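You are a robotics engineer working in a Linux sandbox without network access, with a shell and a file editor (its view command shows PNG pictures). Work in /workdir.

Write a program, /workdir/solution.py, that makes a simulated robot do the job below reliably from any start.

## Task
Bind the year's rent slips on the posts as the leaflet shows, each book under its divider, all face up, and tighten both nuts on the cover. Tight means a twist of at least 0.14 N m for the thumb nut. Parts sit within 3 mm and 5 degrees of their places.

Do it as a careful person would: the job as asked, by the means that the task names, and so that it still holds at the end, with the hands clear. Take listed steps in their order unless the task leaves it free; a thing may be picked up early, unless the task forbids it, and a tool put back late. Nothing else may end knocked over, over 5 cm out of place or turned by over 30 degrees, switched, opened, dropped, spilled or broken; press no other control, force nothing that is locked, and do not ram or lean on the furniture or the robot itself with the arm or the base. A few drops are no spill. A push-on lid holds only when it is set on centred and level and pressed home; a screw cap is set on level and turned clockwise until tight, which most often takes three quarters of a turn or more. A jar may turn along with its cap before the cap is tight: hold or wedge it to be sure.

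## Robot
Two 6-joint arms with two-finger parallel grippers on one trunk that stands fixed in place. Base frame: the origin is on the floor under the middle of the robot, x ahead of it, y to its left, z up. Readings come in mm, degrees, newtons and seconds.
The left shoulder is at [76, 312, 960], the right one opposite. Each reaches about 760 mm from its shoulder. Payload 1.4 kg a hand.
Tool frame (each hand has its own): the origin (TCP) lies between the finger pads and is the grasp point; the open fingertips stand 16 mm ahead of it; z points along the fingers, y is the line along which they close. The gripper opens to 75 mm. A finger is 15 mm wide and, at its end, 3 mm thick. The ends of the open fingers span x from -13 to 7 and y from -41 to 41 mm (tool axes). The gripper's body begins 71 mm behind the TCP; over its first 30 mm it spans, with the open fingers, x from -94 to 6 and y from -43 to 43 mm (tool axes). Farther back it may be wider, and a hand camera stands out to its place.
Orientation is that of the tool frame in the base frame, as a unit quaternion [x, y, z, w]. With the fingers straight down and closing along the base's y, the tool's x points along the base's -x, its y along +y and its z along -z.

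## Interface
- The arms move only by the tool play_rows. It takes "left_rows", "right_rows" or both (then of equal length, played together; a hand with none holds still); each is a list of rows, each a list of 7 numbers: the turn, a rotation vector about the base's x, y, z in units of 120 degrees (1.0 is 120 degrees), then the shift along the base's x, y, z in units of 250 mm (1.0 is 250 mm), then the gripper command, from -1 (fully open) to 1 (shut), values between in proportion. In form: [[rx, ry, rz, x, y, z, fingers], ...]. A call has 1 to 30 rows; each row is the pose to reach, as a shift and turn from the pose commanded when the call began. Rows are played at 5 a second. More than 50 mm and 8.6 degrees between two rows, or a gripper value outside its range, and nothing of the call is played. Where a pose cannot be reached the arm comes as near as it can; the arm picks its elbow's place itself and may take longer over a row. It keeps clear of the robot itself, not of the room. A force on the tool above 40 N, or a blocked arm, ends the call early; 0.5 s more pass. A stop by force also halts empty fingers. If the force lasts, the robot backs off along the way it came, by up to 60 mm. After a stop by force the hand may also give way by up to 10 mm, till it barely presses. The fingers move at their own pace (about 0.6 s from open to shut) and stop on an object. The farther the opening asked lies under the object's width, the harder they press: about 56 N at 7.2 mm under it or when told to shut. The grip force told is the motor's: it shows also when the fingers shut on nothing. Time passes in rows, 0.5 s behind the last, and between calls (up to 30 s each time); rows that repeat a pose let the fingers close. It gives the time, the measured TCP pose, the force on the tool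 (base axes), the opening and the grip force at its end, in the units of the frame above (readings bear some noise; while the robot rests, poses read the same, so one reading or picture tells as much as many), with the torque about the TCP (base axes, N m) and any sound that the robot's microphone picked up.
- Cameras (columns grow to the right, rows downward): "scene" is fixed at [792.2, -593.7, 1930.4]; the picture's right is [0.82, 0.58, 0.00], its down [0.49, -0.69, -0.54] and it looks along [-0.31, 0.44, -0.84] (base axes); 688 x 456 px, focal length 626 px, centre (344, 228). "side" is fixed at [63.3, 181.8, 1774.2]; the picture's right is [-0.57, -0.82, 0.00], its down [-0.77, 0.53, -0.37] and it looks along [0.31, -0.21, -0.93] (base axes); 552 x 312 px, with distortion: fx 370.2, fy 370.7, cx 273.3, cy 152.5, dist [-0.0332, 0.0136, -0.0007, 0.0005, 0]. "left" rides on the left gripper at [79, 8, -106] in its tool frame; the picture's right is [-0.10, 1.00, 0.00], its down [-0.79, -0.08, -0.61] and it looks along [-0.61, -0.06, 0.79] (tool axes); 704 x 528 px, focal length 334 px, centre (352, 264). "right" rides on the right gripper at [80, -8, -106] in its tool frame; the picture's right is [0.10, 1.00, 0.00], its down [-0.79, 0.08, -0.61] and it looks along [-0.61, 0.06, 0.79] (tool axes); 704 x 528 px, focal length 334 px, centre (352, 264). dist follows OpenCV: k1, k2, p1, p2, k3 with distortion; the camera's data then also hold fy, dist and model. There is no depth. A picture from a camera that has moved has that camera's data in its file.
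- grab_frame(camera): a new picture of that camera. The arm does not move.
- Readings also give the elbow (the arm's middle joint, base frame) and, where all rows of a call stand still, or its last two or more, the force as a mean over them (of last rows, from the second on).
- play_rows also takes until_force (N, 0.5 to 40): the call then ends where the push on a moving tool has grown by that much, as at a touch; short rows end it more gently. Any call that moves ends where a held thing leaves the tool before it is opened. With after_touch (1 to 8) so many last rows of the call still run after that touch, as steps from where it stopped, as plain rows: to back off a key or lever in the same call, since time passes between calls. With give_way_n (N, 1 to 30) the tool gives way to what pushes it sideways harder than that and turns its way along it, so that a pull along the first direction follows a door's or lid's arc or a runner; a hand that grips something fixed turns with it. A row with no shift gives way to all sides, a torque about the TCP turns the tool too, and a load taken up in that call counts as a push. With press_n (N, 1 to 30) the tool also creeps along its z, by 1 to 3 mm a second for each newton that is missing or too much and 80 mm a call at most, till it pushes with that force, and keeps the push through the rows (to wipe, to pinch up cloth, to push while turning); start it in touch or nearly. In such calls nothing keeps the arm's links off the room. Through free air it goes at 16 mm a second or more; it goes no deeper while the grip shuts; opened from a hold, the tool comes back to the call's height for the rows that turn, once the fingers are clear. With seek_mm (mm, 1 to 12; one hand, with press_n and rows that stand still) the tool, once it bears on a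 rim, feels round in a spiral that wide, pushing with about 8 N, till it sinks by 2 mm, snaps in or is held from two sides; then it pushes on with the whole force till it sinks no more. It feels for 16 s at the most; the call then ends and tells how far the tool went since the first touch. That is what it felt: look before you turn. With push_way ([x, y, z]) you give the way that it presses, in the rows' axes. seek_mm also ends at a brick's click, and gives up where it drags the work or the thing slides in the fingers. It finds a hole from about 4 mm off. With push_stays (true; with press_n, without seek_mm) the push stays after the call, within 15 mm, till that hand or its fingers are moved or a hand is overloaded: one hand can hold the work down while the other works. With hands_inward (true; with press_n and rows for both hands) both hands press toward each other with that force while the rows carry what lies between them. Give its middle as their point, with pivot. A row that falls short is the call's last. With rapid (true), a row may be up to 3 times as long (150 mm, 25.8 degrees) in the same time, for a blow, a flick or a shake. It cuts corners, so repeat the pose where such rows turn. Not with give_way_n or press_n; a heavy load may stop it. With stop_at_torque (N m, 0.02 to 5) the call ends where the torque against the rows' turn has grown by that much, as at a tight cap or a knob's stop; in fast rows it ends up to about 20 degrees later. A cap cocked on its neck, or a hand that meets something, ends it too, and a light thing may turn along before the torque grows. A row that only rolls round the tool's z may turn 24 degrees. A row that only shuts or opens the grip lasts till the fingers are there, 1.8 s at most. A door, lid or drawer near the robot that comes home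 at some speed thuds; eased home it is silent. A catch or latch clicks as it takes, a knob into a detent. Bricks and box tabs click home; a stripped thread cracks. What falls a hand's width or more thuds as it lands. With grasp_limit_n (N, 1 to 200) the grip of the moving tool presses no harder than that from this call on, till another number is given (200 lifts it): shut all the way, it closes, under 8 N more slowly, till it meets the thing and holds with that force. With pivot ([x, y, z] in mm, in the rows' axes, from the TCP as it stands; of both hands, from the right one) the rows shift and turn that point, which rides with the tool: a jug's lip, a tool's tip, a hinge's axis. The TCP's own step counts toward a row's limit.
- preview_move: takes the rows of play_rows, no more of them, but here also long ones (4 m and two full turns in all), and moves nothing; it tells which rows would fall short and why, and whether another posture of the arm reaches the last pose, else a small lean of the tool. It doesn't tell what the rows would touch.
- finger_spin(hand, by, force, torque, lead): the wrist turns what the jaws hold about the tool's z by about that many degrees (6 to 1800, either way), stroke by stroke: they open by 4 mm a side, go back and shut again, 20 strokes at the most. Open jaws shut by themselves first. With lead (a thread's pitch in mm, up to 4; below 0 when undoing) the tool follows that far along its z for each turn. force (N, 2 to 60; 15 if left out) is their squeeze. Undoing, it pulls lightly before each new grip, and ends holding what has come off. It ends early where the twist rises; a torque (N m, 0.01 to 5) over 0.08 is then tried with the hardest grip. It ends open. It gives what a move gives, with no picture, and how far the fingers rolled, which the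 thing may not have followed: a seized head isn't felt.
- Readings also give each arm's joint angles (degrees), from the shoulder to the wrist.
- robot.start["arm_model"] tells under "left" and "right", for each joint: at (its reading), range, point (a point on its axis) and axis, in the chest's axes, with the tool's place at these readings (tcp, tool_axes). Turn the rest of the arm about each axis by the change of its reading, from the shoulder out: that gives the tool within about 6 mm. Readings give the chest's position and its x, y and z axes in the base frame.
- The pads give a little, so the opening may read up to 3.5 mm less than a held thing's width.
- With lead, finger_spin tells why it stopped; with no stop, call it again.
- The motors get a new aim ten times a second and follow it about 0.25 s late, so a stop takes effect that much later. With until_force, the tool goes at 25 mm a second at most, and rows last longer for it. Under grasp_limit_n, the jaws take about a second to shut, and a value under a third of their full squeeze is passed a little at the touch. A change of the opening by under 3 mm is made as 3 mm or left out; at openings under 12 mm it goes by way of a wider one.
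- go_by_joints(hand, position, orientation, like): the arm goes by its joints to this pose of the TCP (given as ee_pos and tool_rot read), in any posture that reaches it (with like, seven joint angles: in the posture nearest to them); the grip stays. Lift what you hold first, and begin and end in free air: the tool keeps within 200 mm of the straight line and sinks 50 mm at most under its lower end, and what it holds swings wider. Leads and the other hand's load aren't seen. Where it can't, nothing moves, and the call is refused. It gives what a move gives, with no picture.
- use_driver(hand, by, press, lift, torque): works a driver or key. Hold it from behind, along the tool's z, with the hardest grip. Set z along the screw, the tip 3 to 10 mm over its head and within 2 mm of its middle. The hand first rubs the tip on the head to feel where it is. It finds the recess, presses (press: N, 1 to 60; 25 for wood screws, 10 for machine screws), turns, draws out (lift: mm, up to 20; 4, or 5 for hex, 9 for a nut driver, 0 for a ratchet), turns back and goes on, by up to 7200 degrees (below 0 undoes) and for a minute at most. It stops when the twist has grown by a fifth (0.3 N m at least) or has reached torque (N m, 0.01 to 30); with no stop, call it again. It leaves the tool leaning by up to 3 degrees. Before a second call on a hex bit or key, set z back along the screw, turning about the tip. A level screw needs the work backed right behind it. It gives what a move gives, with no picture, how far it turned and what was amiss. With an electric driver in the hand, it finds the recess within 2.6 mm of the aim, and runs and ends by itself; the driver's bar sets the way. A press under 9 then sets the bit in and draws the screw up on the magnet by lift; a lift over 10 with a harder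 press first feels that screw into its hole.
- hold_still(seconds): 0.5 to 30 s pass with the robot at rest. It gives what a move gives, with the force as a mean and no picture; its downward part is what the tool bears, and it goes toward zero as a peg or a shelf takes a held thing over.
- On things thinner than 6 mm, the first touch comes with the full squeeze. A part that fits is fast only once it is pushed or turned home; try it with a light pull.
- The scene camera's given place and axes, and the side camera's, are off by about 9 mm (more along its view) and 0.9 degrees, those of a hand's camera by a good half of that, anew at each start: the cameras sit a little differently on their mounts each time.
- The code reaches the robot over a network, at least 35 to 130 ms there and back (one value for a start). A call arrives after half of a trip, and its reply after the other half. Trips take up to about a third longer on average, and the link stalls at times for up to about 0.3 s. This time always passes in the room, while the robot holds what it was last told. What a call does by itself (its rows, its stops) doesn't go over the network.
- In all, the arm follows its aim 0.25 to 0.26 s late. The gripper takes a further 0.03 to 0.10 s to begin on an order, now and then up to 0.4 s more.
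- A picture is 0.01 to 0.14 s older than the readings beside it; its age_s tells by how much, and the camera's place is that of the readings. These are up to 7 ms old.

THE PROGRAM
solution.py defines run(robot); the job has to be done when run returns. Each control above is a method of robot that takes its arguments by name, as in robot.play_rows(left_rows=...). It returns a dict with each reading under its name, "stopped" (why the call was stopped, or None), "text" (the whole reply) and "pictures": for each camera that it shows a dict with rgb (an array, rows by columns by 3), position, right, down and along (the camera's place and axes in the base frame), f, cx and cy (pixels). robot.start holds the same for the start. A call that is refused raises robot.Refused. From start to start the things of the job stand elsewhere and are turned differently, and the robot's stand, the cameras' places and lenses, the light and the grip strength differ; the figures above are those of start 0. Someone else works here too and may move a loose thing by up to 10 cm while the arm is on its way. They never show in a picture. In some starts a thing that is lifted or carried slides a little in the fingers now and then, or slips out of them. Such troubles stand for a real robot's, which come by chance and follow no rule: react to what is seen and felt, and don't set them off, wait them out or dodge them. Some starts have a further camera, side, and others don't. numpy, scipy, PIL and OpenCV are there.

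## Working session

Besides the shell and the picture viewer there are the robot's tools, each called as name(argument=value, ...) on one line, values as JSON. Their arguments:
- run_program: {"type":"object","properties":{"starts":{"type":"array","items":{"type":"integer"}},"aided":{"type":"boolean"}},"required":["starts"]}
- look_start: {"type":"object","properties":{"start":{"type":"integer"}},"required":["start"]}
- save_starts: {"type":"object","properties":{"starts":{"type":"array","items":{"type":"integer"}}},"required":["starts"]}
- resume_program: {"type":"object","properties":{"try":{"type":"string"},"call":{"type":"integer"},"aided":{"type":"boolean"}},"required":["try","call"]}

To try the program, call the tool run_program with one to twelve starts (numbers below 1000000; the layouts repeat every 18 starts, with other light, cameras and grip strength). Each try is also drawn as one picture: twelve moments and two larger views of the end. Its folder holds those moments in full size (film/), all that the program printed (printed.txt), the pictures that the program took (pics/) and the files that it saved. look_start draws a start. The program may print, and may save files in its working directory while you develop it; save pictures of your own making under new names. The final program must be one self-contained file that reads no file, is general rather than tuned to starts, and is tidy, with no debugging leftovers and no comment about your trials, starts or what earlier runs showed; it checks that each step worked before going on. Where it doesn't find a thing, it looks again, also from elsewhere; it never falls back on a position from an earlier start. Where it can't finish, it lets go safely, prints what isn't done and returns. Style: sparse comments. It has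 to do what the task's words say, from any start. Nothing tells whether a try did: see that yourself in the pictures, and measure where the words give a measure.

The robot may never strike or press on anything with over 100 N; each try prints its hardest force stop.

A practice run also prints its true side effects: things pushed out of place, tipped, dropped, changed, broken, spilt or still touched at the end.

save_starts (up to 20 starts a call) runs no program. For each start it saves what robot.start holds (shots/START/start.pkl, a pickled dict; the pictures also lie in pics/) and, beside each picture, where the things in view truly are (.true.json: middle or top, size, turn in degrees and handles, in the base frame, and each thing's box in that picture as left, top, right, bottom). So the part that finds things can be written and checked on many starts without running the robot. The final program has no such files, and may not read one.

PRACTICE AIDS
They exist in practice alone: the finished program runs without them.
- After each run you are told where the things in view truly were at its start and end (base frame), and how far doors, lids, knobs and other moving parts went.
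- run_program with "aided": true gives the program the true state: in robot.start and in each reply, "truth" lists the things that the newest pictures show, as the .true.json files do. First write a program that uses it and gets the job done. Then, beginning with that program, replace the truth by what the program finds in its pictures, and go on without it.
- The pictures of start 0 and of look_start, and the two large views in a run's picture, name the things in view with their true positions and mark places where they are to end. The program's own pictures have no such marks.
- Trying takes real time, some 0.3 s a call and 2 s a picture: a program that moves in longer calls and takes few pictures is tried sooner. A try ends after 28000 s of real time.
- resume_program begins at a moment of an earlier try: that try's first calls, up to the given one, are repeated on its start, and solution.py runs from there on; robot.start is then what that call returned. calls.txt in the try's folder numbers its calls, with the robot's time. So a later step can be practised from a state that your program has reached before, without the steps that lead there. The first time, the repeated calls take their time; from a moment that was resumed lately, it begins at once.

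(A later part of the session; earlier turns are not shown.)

```bash
cd /workdir; cat dev/geo.py dev/kin.py dev/vis.py
```

```text
import functools

import cv2
import numpy as np
from scipy.spatial.transform import Rotation as Rot

UP = np.array([0., 0., 1.])


def rot(v):
    return Rot.from_rotvec(np.asarray(v, float), degrees=True).as_matrix()


def rotvec(R):
    return Rot.from_matrix(R).as_rotvec(degrees=True)


def rz(a):
    return rot([0, 0, a])


def unit(v):
    return v / np.linalg.norm(v, axis=-1, keepdims=True)


def norm(v):
    return float(np.linalg.norm(v))


def wrap(a, period=360.):
    return (a + period / 2) % period - period / 2


def bearing(v):
    return float(np.degrees(np.arctan2(v[1], v[0])))


def angle(a, b):
    return float(np.degrees(np.arccos(np.clip(unit(a) @ unit(b), -1, 1))))


class Pose:
    """A rigid motion; millimetres and degrees throughout."""

    def __init__(self, p=(0, 0, 0), R=None):
        self.p = np.array(p, float)
        self.R = np.eye(3) if R is None else np.array(R, float)

    def __matmul__(self, o):
        return Pose(self.p + self.R @ o.p, self.R @ o.R)

    def __call__(self, pts):
        return np.asarray(pts, float) @ self.R.T + self.p

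    @property
    def inv(self):
        return Pose(-self.R.T @ self.p, self.R.T)

    @property
    def yaw(self):
        return float(np.degrees(np.arctan2(self.R[1, 0] - self.R[0, 1], self.R[0, 0] + self.R[1, 1])))

    @property
    def tilt(self):
        return angle(self.R[:, 2], UP)

    def shifted(self, d):
        return Pose(self.p + d, self.R)

    def turned(self, v, about=None):
        c = self.p if about is None else np.asarray(about, float)
        R = rot(v)
        return Pose(c + R @ (self.p - c), R @ self.R)

    def toward(self, o, s):
        return self.stepped(s * self.step_to(o))

    def step_to(self, o):
        return np.r_[o.p - self.p, rotvec(o.R @ self.R.T)]

    def stepped(self, step):
        return self.turned(step[3:]).shifted(step[:3])

    def gap(self, o):
        step = self.step_to(o)
        return norm(step[:3]), norm(step[3:])
from geo import *


BAR_FRONT, BAR_TOP = 168., 870.
BULK = np.array([(100, y, -110) for y in (-22, 22)] +
                [(x, y, z) for x in (-94, 6) for y in (-45, 45) for z in (-71, -120, -166)])


def bar_clearance(pose):
    """How far the hand's camera and the wrist stay from the robot's crossbar."""
    x, _, z = pose(BULK).T
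    return np.maximum(x - BAR_FRONT, z - BAR_TOP).min()


class Chain:
    """One arm's kinematics: a turning base, three parallel joints and a two-axis wrist."""

    def __init__(self, start, hand):
        model = start['arm_model'][hand]
        used = [0, 1, 3, 4, 5, 6]
        at = np.array(model['at'])[used]
        self.limits = np.array(model['range'])[used]
        points = np.array(model['point'])[used] + start['chest position']
        axes = unit(np.array(model['axis'])[used])
        tool = Pose(np.add(model['tcp'], start['chest position']),
                    Rot.from_matrix(np.transpose(model['tool_axes'])).as_matrix())
        for j in range(5, -1, -1):
            back = Pose().turned(-at[j] * axes[j], points[j])
            points[j + 1:], axes[j + 1:], tool = back(points[j + 1:]), axes[j + 1:] @ back.R.T, back @ tool
        self.axes = axes.round()
        self.side = -self.axes[0, 2]
        self.base = points[0]
        self.shoulder = np.array([points[1, 0] - self.base[0], points[1, 2]])
        self.upper, self.fore = (points[2] - points[1])[[0, 2]], (points[3] - points[2])[[0, 2]]
        self.link = points[4, 2] - points[3, 2]
        wrist = np.array([points[3, 0], self.base[1], points[4, 2]])
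        points[4] = points[5] = wrist
        points[1:4, 1] = self.base[1]
        self.points, self.zero = points, Pose(tool.p, tool.R.round())
        self.wrist = self.zero.inv(wrist)

    def forward(self, q):
        pose = self.zero
        for j in range(5, -1, -1):
            pose = pose.turned(q[j] * self.axes[j], self.points[j])
        return pose

    def inverse(self, pose):
        """Joint angles for a pose, and by how many millimetres the arm could reach farther."""
        w = pose(self.wrist) - [*self.base[:2], 0]
        heading = bearing(w)
        R = rz(-heading) @ pose.R
        slope = np.arctan2(R[0, 2], R[2, 2]) % (2 * np.pi)
        swing = np.degrees(np.arccos(np.clip(-self.side * R[1, 2], -1, 1)))
        d = np.array([np.hypot(w[0], w[1]), w[2]]) - self.shoulder - self.link * np.array([np.sin(slope), np.cos(slope)])
        a, b, c = norm(self.upper), norm(self.fore), norm(d)
        bend = np.arccos(np.clip((c * c - a * a - b * b) / (2 * a * b), -1, 1))
        lift = np.arctan2(*d) - np.arctan2(b * np.sin(bend), a + b * np.cos(bend)) - np.arctan2(*self.upper)
        elbow = bend - np.arctan2(*self.fore) + np.arctan2(*self.upper)
        rest = (rot([0, np.degrees(slope), 0]) @ rot(swing * self.axes[4])).T @ R @ self.zero.R.T
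        roll = np.degrees(np.arctan2(rest[0, 2], rest[0, 0]))
        return np.array([-self.side * heading, *np.degrees([lift, elbow, slope - lift - elbow]), swing, roll]), a + b - c


class Arm:
    """A chain whose joint readings and foot are a little off; by how much is learnt from one look per posture."""
    SPREAD = np.array([1., 1., 1., 2.5, 2.5, 2.5, 25., 25., 4.])
    NOISE = np.array([1.5, 1.5, 1.5, .3, .3, .3])

    def __init__(self, chain):
        self.chain, self.offsets, self.shift, self.looks = chain, np.zeros(6), np.zeros(3), []

    def forward(self, q):
        return self.chain.forward(q + self.offsets).shifted(self.shift)

    def inverse(self, pose):
        q, spare = self.chain.inverse(pose.shifted(-self.shift))
        return q - self.offsets, spare

    def slack(self, pose):
        """The least room left at a pose, in any joint or to the robot's crossbar; below zero it is out of reach."""
        q, spare = self.inverse(pose)
        room = np.minimum(q - self.chain.limits[:, 0], self.chain.limits[:, 1] - q)
        clear = bar_clearance(pose.shifted(-self.shift))
        return min(room.min(), spare - 6., clear, bar_clearance(self.chain.forward(q)) if 0 < clear < 30 else clear)

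    def learn(self, q, pose):
        expected = self.forward(q)
        J = np.column_stack([100 * expected.step_to(self.forward(q + .01 * e)) for e in np.eye(6)] + [np.eye(6, 3)])
        seen = expected.step_to(pose) + J @ np.r_[self.offsets, self.shift]
        self.looks = [look for look in self.looks if np.abs(look[0] - q).max() > 8]
        self.looks.append((q, J * self.SPREAD / self.NOISE[:, None], seen / self.NOISE))
        A, b = (np.concatenate([look[i] for look in self.looks]) for i in (1, 2))
        self.offsets, self.shift = np.split(self.SPREAD * np.linalg.solve(A.T @ A + np.eye(9), A.T @ b), [6])
from geo import *

WOOD = np.array([205., 165., 112.])
CLIPPED = 247
FLAT = np.array([1., 1., 0, 0, 0, .4])

# hue, saturation and value ranges once the picture is balanced on the board's wood
SHADES = {
    'yellow': (39, 62, .52, 1.01, .40, 9),
    'green': (90, 160, .35, 1.01, .10, 9),
    'blue': (203, 238, .33, 1.01, .12, 9),
    'red': (-18, 14, .42, 1.01, .18, 9),
    'dark': (-61, 301, 0, .42, 0, .50),
    'wood': (22, 40, .28, .64, .30, 9),
    'paper': (-61, 301, 0, .30, .66, 9),
    'brass': (24, 62, .62, 1.01, .10, 9),
    'finger': (-61, 301, 0, .55, 0, .40),
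    'rib': (10, 42, .3, 1.01, .05, 9),
    'bore': (-61, 301, 0, 1.01, 0, 9),
}
# shades that are told by being darker than their surroundings: by what share, within how many pixels
DARKER = {'rib': (.82, 45), 'bore': (.7, 21)}


def wood_in(rgb):
    """The pixels that show wood, and their share of the picture."""
    few = np.ascontiguousarray(rgb[::3, ::3])
    H, S, V = cv2.split(cv2.cvtColor(few / 255, cv2.COLOR_RGB2HSV))
    wood = (H > 25) & (H < 41) & (S > .3) & (S < .57) & (V > .35)
    return few[wood], wood.mean()


def unclipped(rgb):
    """Gives overexposed wood its red and green back, going by its blue."""
    wood = wood_in(rgb * (rgb[..., :1] < CLIPPED))[0]
    r, g, b = np.median(wood[wood[:, 1] >= np.median(wood[:, 1])], 0) if len(wood) > 200 else WOOD
    R, G, B = cv2.split(rgb)
    G = np.maximum(G, .97 * g / b * B * (G > CLIPPED) * (B < 225))
    R = np.maximum(R, .99 * r / g * G * (R > CLIPPED) * (B < 225))
    return np.dstack([R, G, B]).astype(np.float32)


class View:
    """A picture, balanced on the wood, with its lens and the pose that the robot gives for it."""

    def __init__(self, pic, gain=None):
        self.given = Pose(pic['position'], Rot.from_matrix(np.c_[pic['right'], pic['down'], pic['along']]).as_matrix())
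        self.f = np.array([pic['f'], pic.get('fy', pic['f'])], float)
        self.c = np.array([pic['cx'], pic['cy']], float) - .5
        self.dist = pic.get('dist')
        raw = np.asarray(pic['rgb'], np.float32)
        self.h, self.w = raw.shape[:2]
        colours = unclipped(cv2.GaussianBlur(raw, (0, 0), .6))
        wood, share = wood_in(colours)
        if gain is None or share > .08:
            gain = np.float32(WOOD / np.median(wood, 0) if len(wood) > 50 else np.ones(3))
        self.gain, self.img = gain, raw * gain
        H, self.S, self.V = cv2.split(cv2.cvtColor(colours * gain / 255, cv2.COLOR_RGB2HSV))
        self.H = (H + 60) % 360 - 60
        self.hidden = np.zeros((self.h, self.w), np.float32)
        self.masks = {}

    def mask(self, shade):
        if shade not in self.masks:
            h0, h1, s0, s1, v0, v1 = SHADES[shade]
            m = (self.H > h0) & (self.H < h1) & (self.S >= s0) & (self.S < s1) & (self.V >= v0) & (self.V < v1)
            if shade in DARKER:
                share, size = DARKER[shade]
                m &= self.V < share * cv2.morphologyEx(self.V, cv2.MORPH_CLOSE, np.ones((size, size)))
            if shade == 'brass':
                glint = (self.H > 44) & (self.S > .25) & (self.V > .8)
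                dull = (self.H > 40) & (self.S > .33) & (self.V < .42)
                m |= (glint | dull) & (self.H < 70)
            self.masks[shade] = m.astype(np.float32)
        return self.masks[shade]

    def pixel(self, P):
        """Pixels of points given in the camera's frame."""
        x = P[..., :2] / np.maximum(P[..., 2:], 1.)
        if self.dist is not None:
            k1, k2, _, _, k3 = self.dist
            r2 = np.minimum((x * x).sum(-1, keepdims=True), 2.)
            x = x * (1 + r2 * (k1 + r2 * (k2 + r2 * k3)))
        return x * self.f + self.c

    def ray(self, uv):
        x = (np.asarray(uv, float) - self.c) / self.f
        return np.concatenate([x, np.ones_like(x[..., :1])], -1)

    def at(self, img, uv, outside=0.):
        uv = np.asarray(uv, np.float32)
        if not uv.size:
            return np.zeros(uv.shape[:-1] + img.shape[2:])
        flat = uv.reshape(len(uv), -1, 2)
        got = cv2.remap(img, flat, None, cv2.INTER_LINEAR, borderValue=(outside,) * 3)
        return got.reshape(uv.shape[:-1] + img.shape[2:])

    def free(self, uv):
        return self.at(self.hidden, uv, 1.) < .01

    def hide(self, P, margin):
        """Marks the hull of points in the camera's frame as hidden."""
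        hull = cv2.convexHull(np.clip(self.pixel(P), -3000, 3000).round().astype(np.int32))
        cv2.fillConvexPoly(self.hidden, hull, 1.)
        if margin:
            cv2.polylines(self.hidden, [hull], True, 1., 2 * margin)


class Edges:
    """Points on the border of a face of one shade, with the border's direction and outward normal."""

    def __init__(self, shade, P, T, N, drop=0.):
        self.shade, self.P, self.T, self.N = shade, P, T, N
        self.drop = np.broadcast_to(drop, len(P))

    @classmethod
    def line(cls, shade, a, b, drop=0., z=0., step=3., trim=1.5):
        a, b = np.r_[a, z], np.r_[b, z]
        t, length = unit(b - a), norm(b - a)
        s = np.linspace(trim, length - trim, max(2, int(length / step)))
        return cls(shade, a + s[:, None] * t, np.tile(t, (len(s), 1)), np.tile(np.cross(t, UP), (len(s), 1)), drop)

    @classmethod
    def box(cls, shade, x0, x1, y0, y1, drop=0., z=0., step=3.):
        c = [(x0, y0), (x1, y0), (x1, y1), (x0, y1)]
        return [cls.line(shade, c[i], c[(i + 1) % 4], drop, z, step) for i in range(4)]

    @classmethod
    def ring(cls, shade, radius, n, z=0.):
        a = np.arange(n) * 2 * np.pi / n
        N = np.c_[np.cos(a), np.sin(a), 0 * a]
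        return cls(shade, radius * N + z * UP, np.cross(UP, N), N)


class Body:
    """A thing's look: its edges, points inside its faces, and boxes that hide what lies behind it."""

    def __init__(self, edges, boxes=(), looks=()):
        self.shades = np.concatenate([[e.shade] * len(e.P) for e in edges])
        self.P, self.T, self.N, self.drop = (np.concatenate([getattr(e, k) for e in edges])
                                             for k in ('P', 'T', 'N', 'drop'))
        self.boxes, self.looks = np.array(boxes, float).reshape(-1, 2, 3), looks

    def outline(self, eye):
        """The edges as seen from eye: a side of the face's own shade moves its edge to the bottom."""
        sight = unit(eye - self.P)
        P = self.P - np.outer(self.drop * ((sight * self.N).sum(1) > 0), UP)
        steep = np.abs(sight[:, 2]) > .25
        return Edges(self.shades[steep], P[steep], self.T[steep], self.N[steep])

    def covers(self, eye, P, margin=1.2, before=.995):
        d = P - eye
        d = np.where(np.abs(d) < 1e-9, 1e-9, d)
        hit = np.zeros(len(P), bool)
        for low, high in self.boxes:
            a, b = (low - [margin, margin, 0] - eye) / d, (high + [margin, margin, 0] - eye) / d
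            near, far = np.minimum(a, b).max(1), np.maximum(a, b).min(1)
            hit |= (near < far) & (far > 0) & (near < before)
        return hit


class Thing:
    """A body at a pose that is known to about give millimetres; ways scales that along and about x, y, z."""

    def __init__(self, name, body, pose=None, give=8., ways=FLAT):
        self.name, self.body, self.pose, self.give, self.ways = name, body, pose, give, ways


class Sight:
    """The edge points of some bodies that a camera at a given pose should see."""

    def __init__(self, view, cam, bodies, poses, blockers=()):
        seen = [body.outline(pose.inv(cam.p)) for body, pose in zip(bodies, poses)]
        P = np.concatenate([pose(e.P) for e, pose in zip(seen, poses)])
        owner = np.concatenate([np.full(len(e.P), i) for i, e in enumerate(seen)])
        Q = cam.inv(P)
        ok = (Q[:, 2] > 20) & view.free(view.pixel(Q))
        for i, (body, pose) in enumerate([*zip(bodies, poses), *((t.body, t.pose) for t in blockers)]):
            if len(body.boxes):
                ok[ok] = ~body.covers(pose.inv(cam.p), pose.inv(P[ok])) | (owner[ok] == i)
        self.T = np.concatenate([e.T @ pose.R.T for e, pose in zip(seen, poses)])[ok]
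        self.N = np.concatenate([e.N @ pose.R.T for e, pose in zip(seen, poses)])[ok]
        self.shades = np.concatenate([e.shade for e in seen])[ok]
        self.view, self.P, self.owner = view, P[ok], owner[ok]

    def search(self, cam, reach):
        """Looks across each edge for the end of its shade; gives the spots, the normals and which were found."""
        view, to_cam = self.view, cam.inv
        uv = view.pixel(to_cam(self.P))
        t = unit(view.pixel(to_cam(self.P + .2 * self.T)) - uv + 1e-9)
        n = np.c_[t[:, 1], -t[:, 0]]
        n *= np.where((n * (view.pixel(to_cam(self.P + .2 * self.N)) - uv)).sum(1) < 0, -1, 1)[:, None]
        s = np.arange(-reach - 4, reach + 4.1, .5)
        line = uv[:, None] + s[None, :, None] * n[:, None]
        member = np.zeros(line.shape[:2], np.float32)
        for shade in set(self.shades):
            k = self.shades == shade
            member[k] = view.at(view.mask(shade), line[k])
        run = np.cumsum(member, 1)
        i = np.arange(8, len(s) - 8)
        step = (2 * run[:, i] - run[:, i - 6] - run[:, i + 6]) / 6 - member[:, i] / 6
        if reach <= 3:
            step = np.maximum(step, .6 * (run[:, i - 2] - run[:, i - 6]) / 4 * (np.abs(s[i]) < .1))
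        step = step * (view.at(view.hidden, line[:, i], 1.) < .01)
        best = (step - .25 * np.abs(s[i]) / reach).argmax(1)
        rows = np.arange(len(uv))
        found = step[rows, best] > .5
        colour = sum(view.at(view.img, line + k * t[:, None]) for k in (-1, 0, 1)) / 3
        slope = np.zeros(line.shape[:2])
        slope[:, 1:-1] = np.linalg.norm(colour[:, 2:] - colour[:, :-2], axis=2)
        near = i[best][:, None] + np.arange(-3, 4)
        peak = near[rows, (slope[rows[:, None], near] * np.array([.6, .8, .95, 1, .95, .8, .6])).argmax(1)]
        near = peak[:, None] + np.arange(-2, 3)
        w = slope[rows[:, None], near]
        w = np.maximum(w - .5 * w.max(1, keepdims=True), 0) + 1e-6
        spot = uv + n * ((w * s[near]).sum(1) / w.sum(1))[:, None]
        return spot, n, found & (slope[rows, peak] > 6)


class Fit:
    """Fits a camera and things to the edges in a picture.

    spread, and each row of give, tell how far the camera and that thing may be off along and about x, y, z.
    """

    def __init__(self, view, cam, things, give=0., spread=0., blockers=(), reaches=(14, 7, 3, 2)):
        lever = Pose([0, 0, 150.])
        first = [t.pose for t in things] + [cam @ lever]
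        sigma = np.zeros((len(first), 6))
        sigma[:-1], sigma[-1] = give, spread
        x = np.zeros_like(sigma)
        poses, self.cam, doubt = first, cam, sigma
        self.good, self.owner, self.points = np.zeros(0, bool), np.zeros(0, int), np.zeros((0, 3))
        for reach in reaches:
            sight = Sight(view, self.cam, [t.body for t in things], poses[:-1], blockers)
            if len(sight.P) < 8:
                break
            spot, n, found = sight.search(self.cam, reach)
            own, rows = sight.owner, np.arange(len(spot))
            origin, turn = np.array([p.p for p in poses]), np.array([p.R for p in poses])
            local = np.einsum('nji,nj->ni', turn[own], sight.P - origin[own])
            for scale in [*np.geomspace(reach + 1, max(reach / 2.5, 1.), 4), None]:
                origin, turn = np.array([p.p for p in poses]), np.array([p.R for p in poses])
                P = origin[own] + np.einsum('nij,nj->ni', turn[own], local)
                Q = self.cam.inv(P)
                miss = ((view.pixel(Q) - spot) * n).sum(1)
                if scale is None:
                    break
                nf = n * view.f / Q[:, 2:]
                pull = np.c_[nf, -(nf * Q[:, :2]).sum(1) / Q[:, 2]] @ self.cam.R.T
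                J = np.zeros((len(P), *sigma.shape))
                J[rows, own] = np.c_[pull, np.radians(np.cross(P - origin[own], pull))]
                J[:, -1] = -np.c_[pull, np.radians(np.cross(P - origin[-1], pull))]
                J = (J * sigma).reshape(len(P), -1)
                w = found * np.maximum(1 - (miss / scale) ** 2, 0) ** 2 / (.5 * scale) ** 2
                cover = np.linalg.inv(J.T @ (J * w[:, None]) + np.eye(x.size))
                x -= (cover @ (J.T @ (w * miss) + x.ravel())).reshape(x.shape)
                poses = [p.stepped(d) for p, d in zip(first, x * sigma)]
                self.cam = poses[-1] @ lever.inv
            doubt = np.sqrt(np.diag(cover)).reshape(x.shape) * sigma
            self.good, self.owner, self.points = found & (np.abs(miss) < 1.), own, P
        self.things, self.poses, self.doubts = things, dict(zip(things, poses)), dict(zip(things, doubt))
        self.doubt = doubt[-1]
        self.count = int(self.good.sum())
        self.share = self.count / max(len(self.good), 1)

    def support(self, thing):
        """How many of a thing's edge points were found, and what share of those in sight that is."""
        hits = self.good[self.owner == self.things.index(thing)]
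        return int(hits.sum()), hits.sum() / max(len(hits), 1)

    def denies(self, thing):
        """Whether a thing should show in the picture, and does not."""
        return (self.owner == self.things.index(thing)).sum() > 20 and self.support(thing)[1] < .42


def sweep(view, cam, things, span):
    """Pans and tilts the camera by up to span degrees to where the things' faces best match their shades."""
    grid = np.arange(-span, span + .1, .75)
    turns = np.array([(a, b, 0) for a in grid for b in grid])
    Rs = Rot.from_rotvec(turns, degrees=True).as_matrix()
    score = np.zeros(len(turns))
    for thing in things:
        for shade, P, weight in thing.body.looks:
            Q = cam.inv(thing.pose(P))
            Q = Q[Q[:, 2] > 20]
            if len(Q):
                uv = view.pixel(Q @ Rs)
                score += weight * ((view.at(view.mask(shade), uv) - .5) * view.free(uv)).sum(1) / len(P)
    return Pose(cam.p, cam.R @ Rs[(score - .0003 * (turns ** 2).sum(1)).argmax()])
```

```bash
cd /workdir; cat dev/parts.py dev/hand.py
```

```text
from vis import *

TABLE_Z, BOARD_Z, RAISE, BASE_THICK = 730., 745., 8., 6.
POST_HEIGHT, POST_SHOULDER = 59., 47.
HALF = np.array([27., 63.])
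HOLES = np.array([[16., -40, 0], [16., 40, 0]])
THICK = {'book': 8., 'divider': 3., 'cover': 5.}
COLOURS = ('yellow', 'green', 'blue', 'red')
LABELS = {'book': (-22.3, 4.3, -56., 56.), 'cover': (-19.3, 3.3, -35., 35.)}


def grid(x0, x1, y0, y1, step=6.):
    xs, ys = (np.linspace(a, b, max(2, int((b - a) / step) + 1)) for a, b in ((x0, x1), (y0, y1)))
    return np.array([(x, y, 0) for x in xs for y in ys])


def block(x, y, a, b, low, high):
    return (x - a, y - b, low), (x + a, y + b, high)


def fence(x, y):
    return np.concatenate([e.P for e in Edges.box(None, -x, x, -y, y, step=8.)])


def cutout(shade, x0, x1, y0, y1):
    return [Edges(shade, e.P, e.T, -e.N) for e in Edges.box(shade, x0, x1, y0, y1, z=.35)]


class Plate(Thing):
    """A book, a divider or the cover; its frame lies in the middle of its top, the holes toward +x."""
    width, opening, squeeze = 54., 68., 35.
    leeway = np.array([5., 4.])
    askew, level = np.array([1., 1., .7, .7, .7, .4]), FLAT
    attitudes = [rotvec(rot(slant) @ rz(turn)) for turn in (0, 180)
                 for slant in ((0, 0, 0), (40, 0, 0), (-40, 0, 0), (0, 25, 0), (0, -25, 0))]

    def __init__(self, kind, shade):
        self.kind, self.shade, self.thick, self.pressed = kind, shade, THICK[kind], 0
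        x, y = HALF
        edges = Edges.box(shade, -x, x, -y, y, self.thick)
        face = grid(3 - x, x - 3, 3 - y, y - 3)
        looks = [('wood', fence(x + 12, y + 16), .25), (shade, fence(x + 6, y + 6), -.15)]
        if kind == 'divider':
            a, end = -x + x / 2 * COLOURS.index(shade), edges[0]
            beside = (end.P[:, 0] < a - 1.5) | (end.P[:, 0] > a + x / 2 + 1.5)
            edges[0] = Edges(shade, end.P[beside], end.T[beside], end.N[beside], self.thick)
            edges.append(Edges.line(shade, (a, -y - 10), (a + x / 2, -y - 10), self.thick))
            looks += [(shade, face, .85), ('paper', face, -.3), (shade, grid(a + 4, a + 10, -y - 7, -y - 3), .05)]
        else:
            x0, x1, y0, y1 = LABELS[kind]
            label = grid(x0 + 2, x1 - 2, y0 + 2, y1 - 2)
            rest = face[(face[:, 0] > x1 + 2) | (np.abs(face[:, 1]) > y1 + 4)]
            looks += [(shade, rest, .55), ('paper', label, .35), (shade, label, -.2)]
            edges += cutout(shade, *LABELS[kind])
        if kind == 'book':
            for i in (0, 2, 3):
                edges[i].drop = np.full(len(edges[i].P), .7)
        ends = (-y - 10 * (kind == 'divider'), y)
        self.corners = np.array([(a, b, c) for a in (-x, x) for b in ends for c in (0, -self.thick)])
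        self.middle = -self.thick / 2 * UP
        rim = Edges.ring(shade, 3.5, 24)
        self.close_up = Body(edges + [Edges(shade, hole + rim.P, rim.T, -rim.N) for hole in HOLES])
        body = Body(edges, [block(0, 0, x, y, -self.thick, 0)], looks)
        super().__init__(kind if kind == 'cover' else f'{shade} {kind}', body)

    def likeness(self, view, cam, pose):
        """How well the holes suit a pose, against the one turned halfway round."""
        holes, across = (view.at(view.mask(self.shade), view.pixel(cam.inv(pose(P)))).mean() for P in (HOLES, -HOLES))
        return 1 + .1 * (across - holes) * (self.kind == 'divider')


class Disc(Body):
    """A nut's look from any side: its outline, and the end of its bore that faces the eye."""

    def outline(self, eye):
        rays = unit(self.P - eye)
        across = np.linalg.svd(rays.mean(0)[None])[2][1:]
        P = self.P[cv2.convexHull(np.float32(100 * rays @ across.T), returnPoints=False).ravel()]
        steep = unit(eye)[2]
        radius, z = (3.1, 0) if steep > 0 else (3.6, -Nut.thick)
        bore = Edges.ring('bore', radius, 16 * (abs(steep) > .35), z)
        return Edges(np.array(['brass'] * len(P) + ['bore'] * len(bore.P)), np.r_[P, bore.P],
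                     np.r_[unit(np.roll(P, 1, 0) - np.roll(P, -1, 0)), bore.T], np.r_[unit(P - Nut.middle), bore.N])


class Nut(Thing):
    """A thumb nut: a knurled disc on a collar; its frame lies in the middle of its top."""
    thick, disc = 12., 9.
    middle = -disc / 2 * UP
    width, opening, squeeze = 21.6, 36., 25.
    leeway = np.array([2.5, 4.])
    askew = np.array([1., 1., .7, 1.5, 1.5, 1.5])
    level = np.array([1., 1., 0, 0, 0, 0])
    attitudes = [(0, 0, 0), (180, 0, 0)] + [rz(a) @ [tilt, 0, 0] for tilt in (45, 90, 135) for a in range(0, 360, 45)]

    def __init__(self):
        r = self.width / 2
        rings = [Edges.ring('brass', radius, 48, z) for radius, z in ((r, 0), (r + .02, -3), (r + .02, -6), (r, -9))]
        rings.append(Edges.ring('brass', 7.4, 24, -self.thick))
        face = np.concatenate([Edges.ring(None, radius, 12).P for radius in (6, 8.5)])
        looks = [('brass', face, 1.), ('brass', Edges.ring(None, 20, 24).P, -1.)]
        body = Disc(rings, [block(0, 0, 10, 10, -self.thick, 0)], looks)
        self.close_up, self.corners, self.tight = body, body.P[::4], False
        super().__init__('nut', body, ways=self.level)

    def likeness(self, view, cam, pose):
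        """How well the face that shows suits a pose: the top is plain, the other side has the collar's step."""
        steep = unit(pose.inv(cam.p))[2]
        if abs(steep) < .35:
            return .9
        spokes = np.stack([Edges.ring(None, r, 24, -self.disc * (steep < 0)).P for r in np.linspace(5.4, 9, 9)], 1)
        shine = view.at(view.img, view.pixel(cam.inv(pose(spokes))))[..., :2].mean(2)
        stepped = np.clip((np.median(np.ptp(shine, axis=1) / (shine.mean(1) + 20)) - .06) / .08, 0, 1)
        return 1 - .6 * (stepped if steep > 0 else 1 - stepped)


def binder_body():
    """The base with its posts, and the cleats that hold it."""
    edges = Edges.box('dark', -29, 29, -65, 65, BASE_THICK - .6) + cutout('dark', 8.7, 23, -55, 55)
    boxes = [block(0, 0, 29, 65, -BASE_THICK, 0)] + [block(x, y, 2.5, 2.5, 0, POST_HEIGHT) for x, y, _ in HOLES]
    cleats = [(x, y, 5.9, 9.9) for x in (-35.4, 35.4) for y in (-45, 45)] + [(0, y, 11.9, 5.9) for y in (-71.4, 71.4)]
    for x, y, a, b in cleats:
        outward = [x, y * (x == 0), 0]
        edges += [e for e in Edges.box('rib', x - a, x + a, y - b, y + b, 5, -1, 2.5) if e.N[0] @ outward >= 0]
        boxes.append(block(x, y, a, b, -BASE_THICK, -1))
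    looks = [('dark', grid(-26, 5, -62, 62), .65), ('paper', grid(-20, 0, -30, 30), -.5),
             ('wood', fence(50, 86), .25), ('wood', grid(-26, 26, -62, 62), -.4), ('wood', fence(35, 71), .1)]
    return Body(edges, boxes, looks)


def board_body():
    """The board with its end rails and pegs."""
    depth = BOARD_Z - TABLE_Z
    edges = [Edges.line('wood', (160 * s, -320 * s), (160 * s, 320 * s), depth, step=6) for s in (1, -1)]
    boxes = [block(0, 0, 158.5, 330, -depth, -.3)] + [block(0, y, 160, 4, 0, 8) for y in (-326, 326)]
    return Body(edges, boxes + [block(110, y, 2, 2, 0, 7) for y in (-45, -85)])


def rest_body():
    """The two ribs that a plate lies on."""
    return Body([e for y in (-53, 53) for e in Edges.box('rib', -23, 23, y - 4, y + 4, RAISE - 1.1, -.75)],
                [block(0, y, 22, 3, -RAISE, -.3) for y in (-53, 53)],
                [('rib', np.concatenate([grid(-20, 20, y - 2, y + 2) for y in (-53, 53)]) - 3 * UP, .5)])


class Plan:
    """A picture laid flat on a level plane."""
    CORNER, STEP, SIZE = np.array([120., -620.]), 3., (230, 400)

    def __init__(self, view, cam, z):
        i, j = np.indices(self.SIZE)
        Q = cam.inv(np.dstack([self.CORNER[0] + self.STEP * i, self.CORNER[1] + self.STEP * j, z + 0 * i]))
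        self.view, self.z = view, z
        self.uv = np.where(Q[..., 2:] > 20, view.pixel(Q), -9.)

    def mask(self, shade):
        return self.view.at(self.view.mask(shade) * (1 - self.view.hidden), self.uv)

    def best(self, body, yaws, board=None):
        """The pose at which a body's looks match best, short of the leaflet, and how well (about 1 at best)."""
        masks = {shade: self.mask(shade) for shade, _, _ in body.looks}
        rows = None if board is None else int((board.p[0] + 175 - self.CORNER[0]) / self.STEP)
        top, half = (-np.inf, None), 36
        for yaw in yaws:
            kernels = {shade: np.zeros((2 * half + 1,) * 2, np.float32) for shade in masks}
            for shade, P, weight in body.looks:
                i, j, _ = (P @ rz(yaw).T / self.STEP + half).round().astype(int).T
                np.add.at(kernels[shade], (i, j), weight / len(P))
            score = sum(cv2.filter2D(masks[s], -1, kernels[s], borderType=cv2.BORDER_CONSTANT) for s in masks)
            score = cv2.GaussianBlur(score, (0, 0), .8)[:rows]
            if score.max() > top[0]:
                spot = self.CORNER + self.STEP * np.array(np.unravel_index(score.argmax(), score.shape))
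                top = float(score.max()), Pose([*spot, self.z], rz(yaw))
        return top
from kin import *
from parts import *

DOWN = np.diag([-1., 1., -1.])
OPEN = 75.
FRICTION = np.array([.3, .9, .5, .35, .42, .33])
TIPS = np.array([(-7.5, 0, 15.3), (7, 0, 16.3)])
FINGER = np.array([(-46.7, .36, -41.9), (-19.4, .15, -1.6), (-5.05, 0, 14.5), (5.64, .74, 16), (6.43, 2.66, 16),
                   (6.95, 7.72, -14), (7, 10.94, -21), (7.3, 23.6, -52)])
FINGER_HULLS = ([(7, 0, 16), (7, 3, 16), (-5, 0, 14.5), (7.5, 0, -16), (7.5, 8, -16), (-30, 0, -16)],
                [(7.5, 0, -16), (7.5, 8, -16), (-30, 0, -16), (7.5, 24, -54), (7.5, 24, -70), (6, 0, -70), (-70, 0, -70)])
PALM = [(6, -42, -64), (6, 42, -64), (-10, -50, -100), (-10, 50, -100)]


class Mishap(Exception):
    """A step went wrong and may be tried again."""


def facing(yaw, pitch=0.):
    return rz(yaw) @ DOWN @ rot([0, pitch, 0])


@functools.cache
def gripper_points(gap):
    """Points on the underside of the fingers, the palm and the camera."""
    heights, rears, thicks = np.transpose([(-45, -58, 21), (-30, -45, 15), (-16, -35, 8.5), (-2, -24, 5.5),
                                           (7, -16, 4), (15.3, -7.5, 3), (16.3, 7, 3)])
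    fingers = [(x, side * (gap / 2 + y), z) for z in (*np.linspace(-45, 15.3, 18), 16.3) for side in (-1, 1)
               for x in np.linspace(np.interp(z, heights, rears), 7, 4) for y in (0, np.interp(z, heights, thicks))]
    camera = [(x, y, z) for x, z in ((62, -104), (74, -92), (89, -97), (98, -112)) for y in range(-24, 25, 8)]
    return np.concatenate([fingers, grid(-94, 6, -43, 43, 14) - 71 * UP, grid(-97, -85, -43, 43) - 55 * UP, camera])


def fingers_body(gap):
    P, T, N = [], [], []
    for side in (-1, 1):
        line = (FINGER + [0, gap / 2, 0]) * [1, side, 1]
        for i, n in ((0, 10), (1, 8), (3, 2), (4, 12), (6, 10)):
            P += [line[i] + s * (line[i + 1] - line[i]) for s in (np.arange(n) + .5) / n]
            T += [unit(line[i + 1] - line[i])] * n
            N += [[.7, 0, .7] if i == 3 else [0, side * np.sign(i - 3), 0]] * n
    return Body([Edges('finger', np.array(P), np.array(T), np.array(N, float))])


class Hand:
    """An arm with its gripper and camera. Poses are true ones: the readings, corrected by the latest look."""

    def __init__(self, robot, name):
        self.robot, self.name, self.chain = robot, name, Chain(robot.start, name)
        self.arm = Arm(self.chain)
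        self.note(robot.start)
        self.aim, self.opening, self.error = self.read, OPEN, np.zeros(6)
        self.mount = self.nominal = self.read.inv @ View(robot.start['pictures'][name]).given
        self.calibrated, self.load, self.held, self.gain, self.failed = False, None, None, None, []

    def note(self, reply):
        self.read = Pose(reply[self.name + '_ee_pos'], Rot.from_quat(reply[self.name + '_tool_rot']).as_matrix())
        self.gap, self.reply = reply[self.name + '_finger_gap'], reply

    @property
    def q(self):
        return self.chain.inverse(self.read)[0]

    @property
    def pose(self):
        return self.arm.forward(self.q).stepped(self.error)

    @property
    def camera(self):
        return self.pose @ self.mount

    def joints(self, pose):
        return self.arm.inverse(pose.stepped(-self.error))[0]

    def slack(self, pose):
        return self.arm.slack(pose)

    def heading(self, point):
        return bearing(point[:2] - self.chain.base[:2])

    def within_reach(self, pose, margin=3.):
        """The pose, drawn toward the arm's foot or away from the crossbar as far as needed."""
        inward = unit(np.r_[self.chain.base[:2] - pose.p[:2], 0])
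        tries = (pose.shifted(d * way) for d in range(0, 200, 4) for way in (inward, np.array([1., 0, 0])))
        return next((p for p in tries if self.slack(p) >= margin), pose)

    def play(self, aims, **options):
        """Plays commanded poses; tells whether all of them were played."""
        command = float(np.clip(1 - 2 * self.opening / OPEN, -1, 1))
        for i in range(0, len(aims), 30):
            rows = [[*map(float, rotvec(a.R @ self.aim.R.T) / 120), *map(float, (a.p - self.aim.p) / 250), command]
                    for a in aims[i:i + 30]]
            self.note(self.robot.play_rows(**{self.name + '_rows': rows}, **options))
            short = self.reply['stopped'] or 'out of reach' in self.reply['text']
            self.aim = self.read if short else aims[i:i + 30][-1]
            if self.load is not None and self.gap < self.load.width - 12:
                raise Mishap(f'the {self.load.name} slipped out of the fingers')
            if short:
                return False
        return True

    def run(self, qs, **options):
        """Plays commanded joint angles, with rows put in between where a step is too long."""
        aims, last, pace = [], self.aim, 3 if options.get('rapid') else 1
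        for q in qs:
            q = np.clip(q, self.chain.limits[:, 0] + .3, self.chain.limits[:, 1] - .3)
            pose = self.chain.forward(q)
            far, turn = last.gap(pose)
            n = int(max(far / 46, turn / 8) / pace) + 1
            aims += [last.toward(pose, (i + 1) / n) for i in range(n)]
            last = pose
        return self.play(aims, **options)

    def follow(self, qs, **options):
        """Moves through joint angles, leading each joint by its friction."""
        last, aims = self.q, []
        lead = np.clip(self.chain.inverse(self.aim)[0] - last, -FRICTION, FRICTION)
        for q in qs:
            lead = np.clip(lead + 5 * (q - last), -FRICTION, FRICTION)
            aims.append(q + lead)
            last = q
        return self.run(aims, **options)

    def glide(self, *goals, step=20., **options):
        """Moves in straight lines, easing into the last goal."""
        poses, last = [], self.pose
        for goal in goals:
            far, turn = last.gap(goal)
            n = int(max(far / step, turn / 6)) + 1
            poses += [last.toward(goal, (i + 1) / n) for i in range(n)]
            last = goal
        poses[-1:] = [(poses[-2] if len(poses) > 1 else self.pose).toward(last, s) for s in (.6, .9, 1.)]
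        return self.follow([self.joints(p) for p in poses], **options)

    def travel(self, goal, floor):
        """Goes by joints, with the fingers above the height floor on the way."""
        qs, self.error = [self.q], np.zeros(6)
        for pose in (self.pose, goal):
            if pose.p[2] < floor - 5:
                qs.append(self.joints(self.within_reach(Pose([*pose.p[:2], floor], pose.R))))
        qs.append(self.joints(goal))
        path = []
        for a, b in zip(qs, qs[1:]):
            dense = np.linspace(a, b, 9)
            poses = [self.chain.forward(q) for q in dense]
            far, turn = 8 * np.max([p.gap(o) for p, o in zip(poses, poses[1:])], 0)
            path += list(np.linspace(a, b, int(max(far / 36, turn / 7)) + 2)[1:])
        before = path[-2] if len(path) > 1 else qs[0]
        if self.follow(path[:-1] + [before + s * (path[-1] - before) for s in (.6, .9, 1.)]):
            self.check_aim()

    def check_aim(self):
        """In free air the arm rests within its friction of the aim; if not, the aim is set anew."""
        if (np.abs(self.chain.inverse(self.aim)[0] - self.q) > 1.5 * FRICTION + .6).any():
            log('AIM', self.chain.inverse(self.aim)[0] - self.q)
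            self.aim = self.read
            self.note(self.robot.go_by_joints(hand=self.name, position=self.read.p.tolist(),
                                              orientation=Rot.from_matrix(self.read.R).as_quat().tolist(),
                                              like=self.reply[self.name + '_joint angles']))

    def rise(self, height):
        self.glide(self.within_reach(self.pose.shifted(max(height - self.pose.p[2], 0) * UP)), step=15)

    def rub(self, about, first, strokes):
        """Slides to and fro over a pose while bearing down a little; tells whether the hand sank on the way."""
        height, bias = self.pose.p[2], -4 * UP
        about = Pose([*about.p[:2], height], about.R)
        for i in range(strokes):
            goal = about.shifted(rz(first + 140 * i) @ [3., 0, 0])
            self.follow([self.joints(self.pose.toward(goal, s).shifted(bias)) for s in (0, .3, .6, .8, 1)])
            log('rub', self.pose.p - about.p, bias, self.reply[self.name + '_wrist_force'])
            if self.pose.p[2] < height - 1.8:
                return True
            bias[:2] = np.clip(bias + .7 * (about.p - self.pose.p), -4.5, 4.5)[:2]
        return False

    def grip(self, opening, **options):
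        self.opening = opening
        self.play([self.aim] * 2, **options)
        return self.gap

    def release(self):
        load, self.load = self.load, None
        self.grip(load.opening)

    def look(self):
        """A picture from the hand's camera, with the gripper marked as hidden."""
        view = View(self.robot.grab_frame(camera=self.name)['pictures'][self.name], self.gain)
        self.gain, self.read = view.gain, view.given @ self.nominal.inv
        if not self.calibrated and self.gap > 60:
            self.calibrate(view)
        margin, to_cam = 4 if self.calibrated else 30, self.mount.inv
        for side in (-1, 1):
            for hull in FINGER_HULLS:
                view.hide(to_cam((np.array(hull) + [0, self.gap / 2, 0]) * [1, side, 1]), margin)
        view.hide(to_cam(PALM), margin)
        return view

    def calibrate(self, view):
        """Finds how the camera really sits on the hand from the outline of the fingers."""
        body, dark = fingers_body(self.gap), view.mask('finger')
        g = np.arange(-13.5, 13.6, 1.5)
        shifts = np.array([(x, y, z) for x in g for y in g for z in g[::2]])
        score = -.02 * (shifts ** 2).sum(1)
        for P, weight in ((body.P - 1.5 * body.N, 1), (body.P + 2.5 * body.N, -1)):
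            score += weight * view.at(dark, view.pixel(self.nominal.inv(P) - shifts[:, None])).sum(1)
        cam = Pose(self.nominal(shifts[score.argmax()]), self.nominal.R)
        fit = Fit(view, cam, [Thing('fingers', body, Pose())], spread=(4, 4, 4, .3, .3, .3), reaches=(8, 5, 3, 2))
        if fit.share > .6:
            self.mount, self.calibrated = fit.cam, True

    def correct(self, cam, sure):
        tool = cam @ self.mount.inv
        if sure:
            self.arm.learn(self.q, tool)
        self.error = self.arm.forward(self.q).step_to(tool)
```

```bash
cd /workdir; cat dev/desk.py
```

```text
from hand import *

CLEAR = BOARD_Z + BASE_THICK + POST_HEIGHT + 42
BOARD = Pose([-8, 0, -BASE_THICK])
UNSURE = (9, 9, 9, .9, .9, .9)


class Unfinished(Exception):
    """The job cannot go on."""


class Desk:
    """What is known of the board and the things on it, kept up to date from the pictures."""

    def __init__(self, robot):
        self.robot = robot
        self.hands = [Hand(robot, name) for name in ('left', 'right')]
        self.cameras = [name for name in ('scene', 'side') if name in robot.start['pictures']]
        self.working = None
        self.forget()

    def forget(self):
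        self.plates = [Plate(kind, c) for c in COLOURS for kind in ('book', 'divider')] + [Plate('cover', 'dark')]
        self.nuts = [Nut(), Nut()]
        self.binder = Thing('binder', binder_body())
        self.board = Thing('board', board_body(), ways=np.array([1., 0, 0, 0, 0, .2]))
        self.rests, self.stack = [], []
        for hand in self.hands:
            hand.arm = Arm(hand.chain)

    @property
    def missing(self):
        return [t for t in (self.binder, *self.plates, *self.nuts) if t.pose is None]

    @property
    def things(self):
        loads = [hand.load for hand in self.hands]
        return [t for t in (self.binder, self.board, *self.plates, *self.nuts, *self.rests)
                if t.pose is not None and t not in loads]

    @property
    def free_rests(self):
        lying = [t.pose.p for t in self.things if t in self.plates and t not in self.stack]
        return [r for r in self.rests if all((np.abs(r.pose.inv(p)[:2]) > 2 * HALF - 4).any() for p in lying)]

    @property
    def marks(self):
        unseen = set(self.stack[:-1] + self.rests) - set(self.free_rests)
        return [t for t in self.things if t not in unseen]

    def blocked(self, P, *without):
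        """Whether any of these points lies in or under something."""
        if P[:, 2].min() < TABLE_Z + .3:
            return True
        eye = P.mean(0) + 1e4 * UP
        for thing in self.things:
            if thing not in without and (thing is self.board or norm(thing.pose.p[:2] - eye[:2]) < 220):
                if thing.body.covers(thing.pose.inv(eye), thing.pose.inv(P), 2., 1.).any():
                    return True
        return False

    def screened(self, thing, eye):
        """What share of a thing other things hide from an eye."""
        P = thing.pose(thing.corners)
        return np.any([t.body.covers(t.pose.inv(eye), t.pose.inv(P + UP), 4.) for t in self.things if t is not thing], 0).mean()

    def use(self, hand):
        """Moves the other hand out of the way."""
        if self.working not in (None, hand):
            self.park(self.working)
        self.working = hand

    def park(self, hand):
        hand.travel(Pose(hand.arm.shift + [260, np.sign(hand.chain.base[1]) * 460, 950], DOWN), CLEAR + 20)
        if self.working is hand:
            self.working = None

    def picture(self, camera):
        return View(self.robot.grab_frame(camera=camera)['pictures'][camera])

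    def spot(self, view, cam, thing, yaws=range(-180, 180, 10)):
        """How well, and where, a thing shows best in a view if it lies flat."""
        hidden = view.hidden.copy()
        if thing in self.nuts:
            for other in self.things:
                if other in self.plates + self.nuts and other is not thing:
                    view.hide(cam.inv(other.pose(other.corners)), 2)
        tops = [BOARD_Z + (BASE_THICK if thing is self.binder else thing.thick + RAISE * (thing in self.plates))]
        tops += [plate.pose.p[2] + thing.thick for plate in self.stack[-1:]]
        found = []
        for top in tops:
            plan = Plan(view, cam, top - 4 * (thing in self.nuts))
            score, pose = plan.best(thing.body, [0] if thing in self.nuts else yaws, self.board.pose)
            if not found or (np.abs(self.binder.pose.inv(pose.p)[:2]) < HALF).all():
                found.append((score + .1 * len(found), Pose([*pose.p[:2], top], pose.R)))
        view.hidden = hidden
        return max(found, key=lambda f: f[0])

    def overview(self, view, cam):
        """Adds the things that are still missing and show well in a view."""
        found = {}
        for thing in (t for t in self.missing if t not in self.nuts):
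            score, pose = self.spot(view, cam, thing, range(-8, 9, 4))
            log(thing.name, score, pose.p)
            if score > .7:
                thing.pose, found[thing] = pose, score
            if self.binder.pose is None:
                return
            self.board.pose = self.binder.pose @ BOARD
        marks, reach = self.marks, int(10 * view.f[0] / (cam.p[2] - BOARD_Z))
        fit = Fit(view, cam, marks, [t.ways * t.give for t in marks], UNSURE, reaches=(max(reach, 5), 4, 3, 2))
        for thing, score in found.items():
            log('overview', thing.name, fit.support(thing))
            enough = .5 if thing is self.binder else np.interp(score, (.8, 1), (.7, .2))
            thing.pose = fit.poses[thing] if fit.support(thing)[1] > enough else None
            if self.binder.pose is None:
                return self.forget()
            if thing is self.binder:
                thing.give, self.board.pose = 0., thing.pose @ BOARD
            elif thing.pose is not None:
                bed = Pose(thing.pose.p - thing.thick * UP, self.binder.pose.R)
                self.rests.append(Thing('rest', rest_body(), bed, 4.))
        # a corner of a yellow plate could pass for a nut
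        if all(plate.pose is not None for plate in self.plates if plate.shade == 'yellow'):
            for nut in (t for t in self.missing if t in self.nuts):
                score, pose = self.spot(view, fit.cam, nut)
                log(nut.name, score, pose.p)
                nut.pose = pose if score > .45 else None

    def weigh_load(self, hand, view):
        """Finds how the load sits in the hand, and hides it in the view."""
        plate = hand.load in self.plates
        give = (3, 3, 3, 5, 5, 3) if plate else (1.5, 1.5, .5, .7, .7, 0)
        fits = []
        for along in (0, -3, 3) if plate else (0,):
            load = Thing('load', hand.load.close_up, hand.pose @ hand.held @ Pose([0, along, 0]))
            for reaches in ((3, 2, 2), (7, 3, 2), (24, 12, 6, 3, 2)):
                if not fits or fits[-1].share < (1 if plate else .85):
                    fits.append(Fit(view, hand.camera, [load], give, reaches=reaches))
        fit = max(fits, key=lambda f: f.count)
        trace('inhand', fit)
        if fit.share > .5:
            hand.held = hand.pose.inv @ fit.poses[fit.things[0]]
        view.hide((hand.mount.inv @ hand.held)(hand.load.corners), 4)

    def find_camera(self, hand, gives):
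        """Fits a hand's camera to its picture, near where the arm is thought to be and then farther from there."""
        view, marks, known = hand.view, self.marks, len(hand.arm.looks)
        expected = hand.arm.forward(hand.q).stepped(hand.error / 2) @ hand.mount
        best = None
        for span in (0, 2, 5) if known else (12, 6):
            cam = sweep(view, expected, marks, span) if span else expected
            spread = (25, 25, 10, 5, 5, 4) if not known else (6, 6, 5, 1.2, 1.2, 1.2) if span or known < 3 else (3, 3, 3, .5, .5, .5)
            fit = Fit(view, cam, marks, gives, spread, self.stack[:-1], (24, 14, 7, 3, 2) if span else (14, 7, 3, 2))
            far, turn = expected.gap(fit.cam)
            if (known < 3 or far < 20 and turn < 3) and (best is None or fit.count > best.count):
                best = fit
            trace('fit', best or fit)
            if best and best.share > .7:
                break
        return best if best and best.count > 40 and best.share > .5 else None

    def observe(self, hand, loose=()):
        """Looks with a hand's camera: finds how its load sits, where the hand truly is, and where loose things lie."""
        hand.view = hand.look()
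        if hand.load is not None:
            self.weigh_load(hand, hand.view)
        marks = self.marks
        fit = self.find_camera(hand, [t.ways * (max(t.give, 6.) if t in loose else t.give) for t in marks])
        if fit is None:
            return None
        hand.correct(fit.cam, fit.count > 300 and fit.share > .75)
        for thing in marks:
            count, share = fit.support(thing)
            free = thing.ways > 0
            give = (fit.doubts[thing][free] / thing.ways[free]).max() + .0012 * norm(thing.pose.p - fit.cam.p)
            if count > 15 and share > .5 and (thing in loose or give < .8 * thing.give):
                thing.pose, thing.give = fit.poses[thing], give
        return fit

    def visit(self, point, height=150.):
        """Brings a hand's camera over a point; gives the hand, which has not looked yet."""
        options = []
        for hand in self.hands:
            for pitch in (10, -5, -20):
                for turn in (-80, -40, 0, 40, 80):
                    wanted = Pose([*point[:2], BOARD_Z + height], facing(hand.heading(point) + turn, pitch))
                    pose = hand.within_reach(wanted, 6)
                    if hand.slack(pose) > 3:
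                        effort = norm(pose.p - wanted.p) + .6 * abs(pitch - 10) + 15 * (hand is not self.working)
                        options.append((effort + .1 * pose.gap(hand.pose)[1], hand, pose))
        if not options:
            return None
        _, hand, pose = min(options, key=lambda o: o[0])
        self.use(hand)
        hand.opening = OPEN
        hand.travel(pose, CLEAR + 20)
        return hand

    def first_sights(self):
        """Views of the table while nothing on it is known."""
        for camera in self.cameras:
            for view in (View(self.robot.start['pictures'][camera]), self.picture(camera)):
                yield view, view.given
        for y in (0, -150, 150):
            if hand := self.visit(np.array([450., y]), 220):
                yield hand.look(), hand.camera

    def confirm(self, hand, yaw):
        """Finds a hand's true place over the binder; tells whether the binder shows where it is thought to be."""
        self.use(hand)
        hand.travel(hand.within_reach(self.binder.pose @ Pose([0, 0, 150], facing(yaw)), 12), CLEAR + 20)
        self.observe(hand)
        fit = self.observe(hand)
        log('confirm', fit and fit.support(self.binder))
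        if not fit or fit.support(self.binder)[1] < .5:
            return False
        for other in self.hands:
            other.arm.shift = other.arm.shift if other.arm.looks else hand.arm.shift
        self.overview(hand.view, hand.camera)
        return True

    def survey(self):
        """Finds the binder and the parts, and each hand's true place."""
        for hand in self.hands:
            self.park(hand)
        for view, cam in self.first_sights():
            self.forget()
            self.overview(view, cam)
            if self.binder.pose is not None and sum(map(self.confirm, self.hands[::-1], (90, -90))):
                break
        else:
            raise Unfinished('the binder was not found')
        sights = self.sights()
        while self.missing and (sight := next(sights, None)):
            self.overview(*sight)

    def inspect(self, hand, thing, guess):
        """Works out from a hand's last picture how a thing near the pose guess lies, at whatever slant."""
        view, cam, best = hand.view, hand.camera, (0, None)
        for turn in thing.attitudes:
            trial = Thing(thing.name, thing.body, guess @ Pose().turned(turn, thing.middle))
            fit = Fit(view, cam, [trial], 15 * thing.askew, reaches=(24, 14, 7, 3, 2, 2))
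            score = fit.count * fit.share * thing.likeness(view, cam, fit.poses[trial])
            if fit.share > .55 and score > best[0]:
                best = score, fit.poses[trial]
        log('inspect', thing.name, best[0], best[1] and pr(self.binder.pose.inv @ best[1]), best[1] and best[1].tilt)
        if best[0] > 28:
            thing.pose, thing.give, thing.ways = best[1], 3., thing.askew
        return best[0] > 28

    def sights(self):
        """Views of the table from one place after another."""
        if self.working is not None:
            self.observe(self.working)
            yield self.working.view, self.working.camera
        for camera in self.cameras:
            if self.working is not None:
                self.park(self.working)
            view, marks = self.picture(camera), self.marks
            yield view, Fit(view, sweep(view, view.given, marks, 3), marks, 0, UNSURE, reaches=(7, 3, 2)).cam
        for x, y in ((0, 0), (-100, -200), (100, -200), (100, 200), (-100, 200), (-180, 0), (0, -380), (0, 380)):
            hand = self.visit(self.board.pose([x, y, 0]), 230)
            if hand:
                self.observe(hand)
                yield hand.view, hand.camera

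    def guesses(self, thing, last):
        if last is not None:
            yield last
        for view, cam in self.sights():
            score, guess = self.spot(view, cam, thing)
            log('locate', thing.name, score, guess.p)
            if score > .35:
                yield guess

    def locate(self, thing):
        """Finds from close by how a thing lies, where it was last seen or wherever else it shows."""
        last, thing.pose = thing.pose, None
        for guess in self.guesses(thing, last):
            for _ in range(2):
                point = guess.p
                hand = self.visit(point, 110)
                if hand is None:
                    break
                self.observe(hand)
                score, guess = self.spot(hand.view, hand.camera, thing)
                if score < .3:
                    break
                if norm(guess.p - point) < 50 and self.inspect(hand, thing, guess):
                    return
        raise Unfinished(f'the {thing.name} was not found')
```

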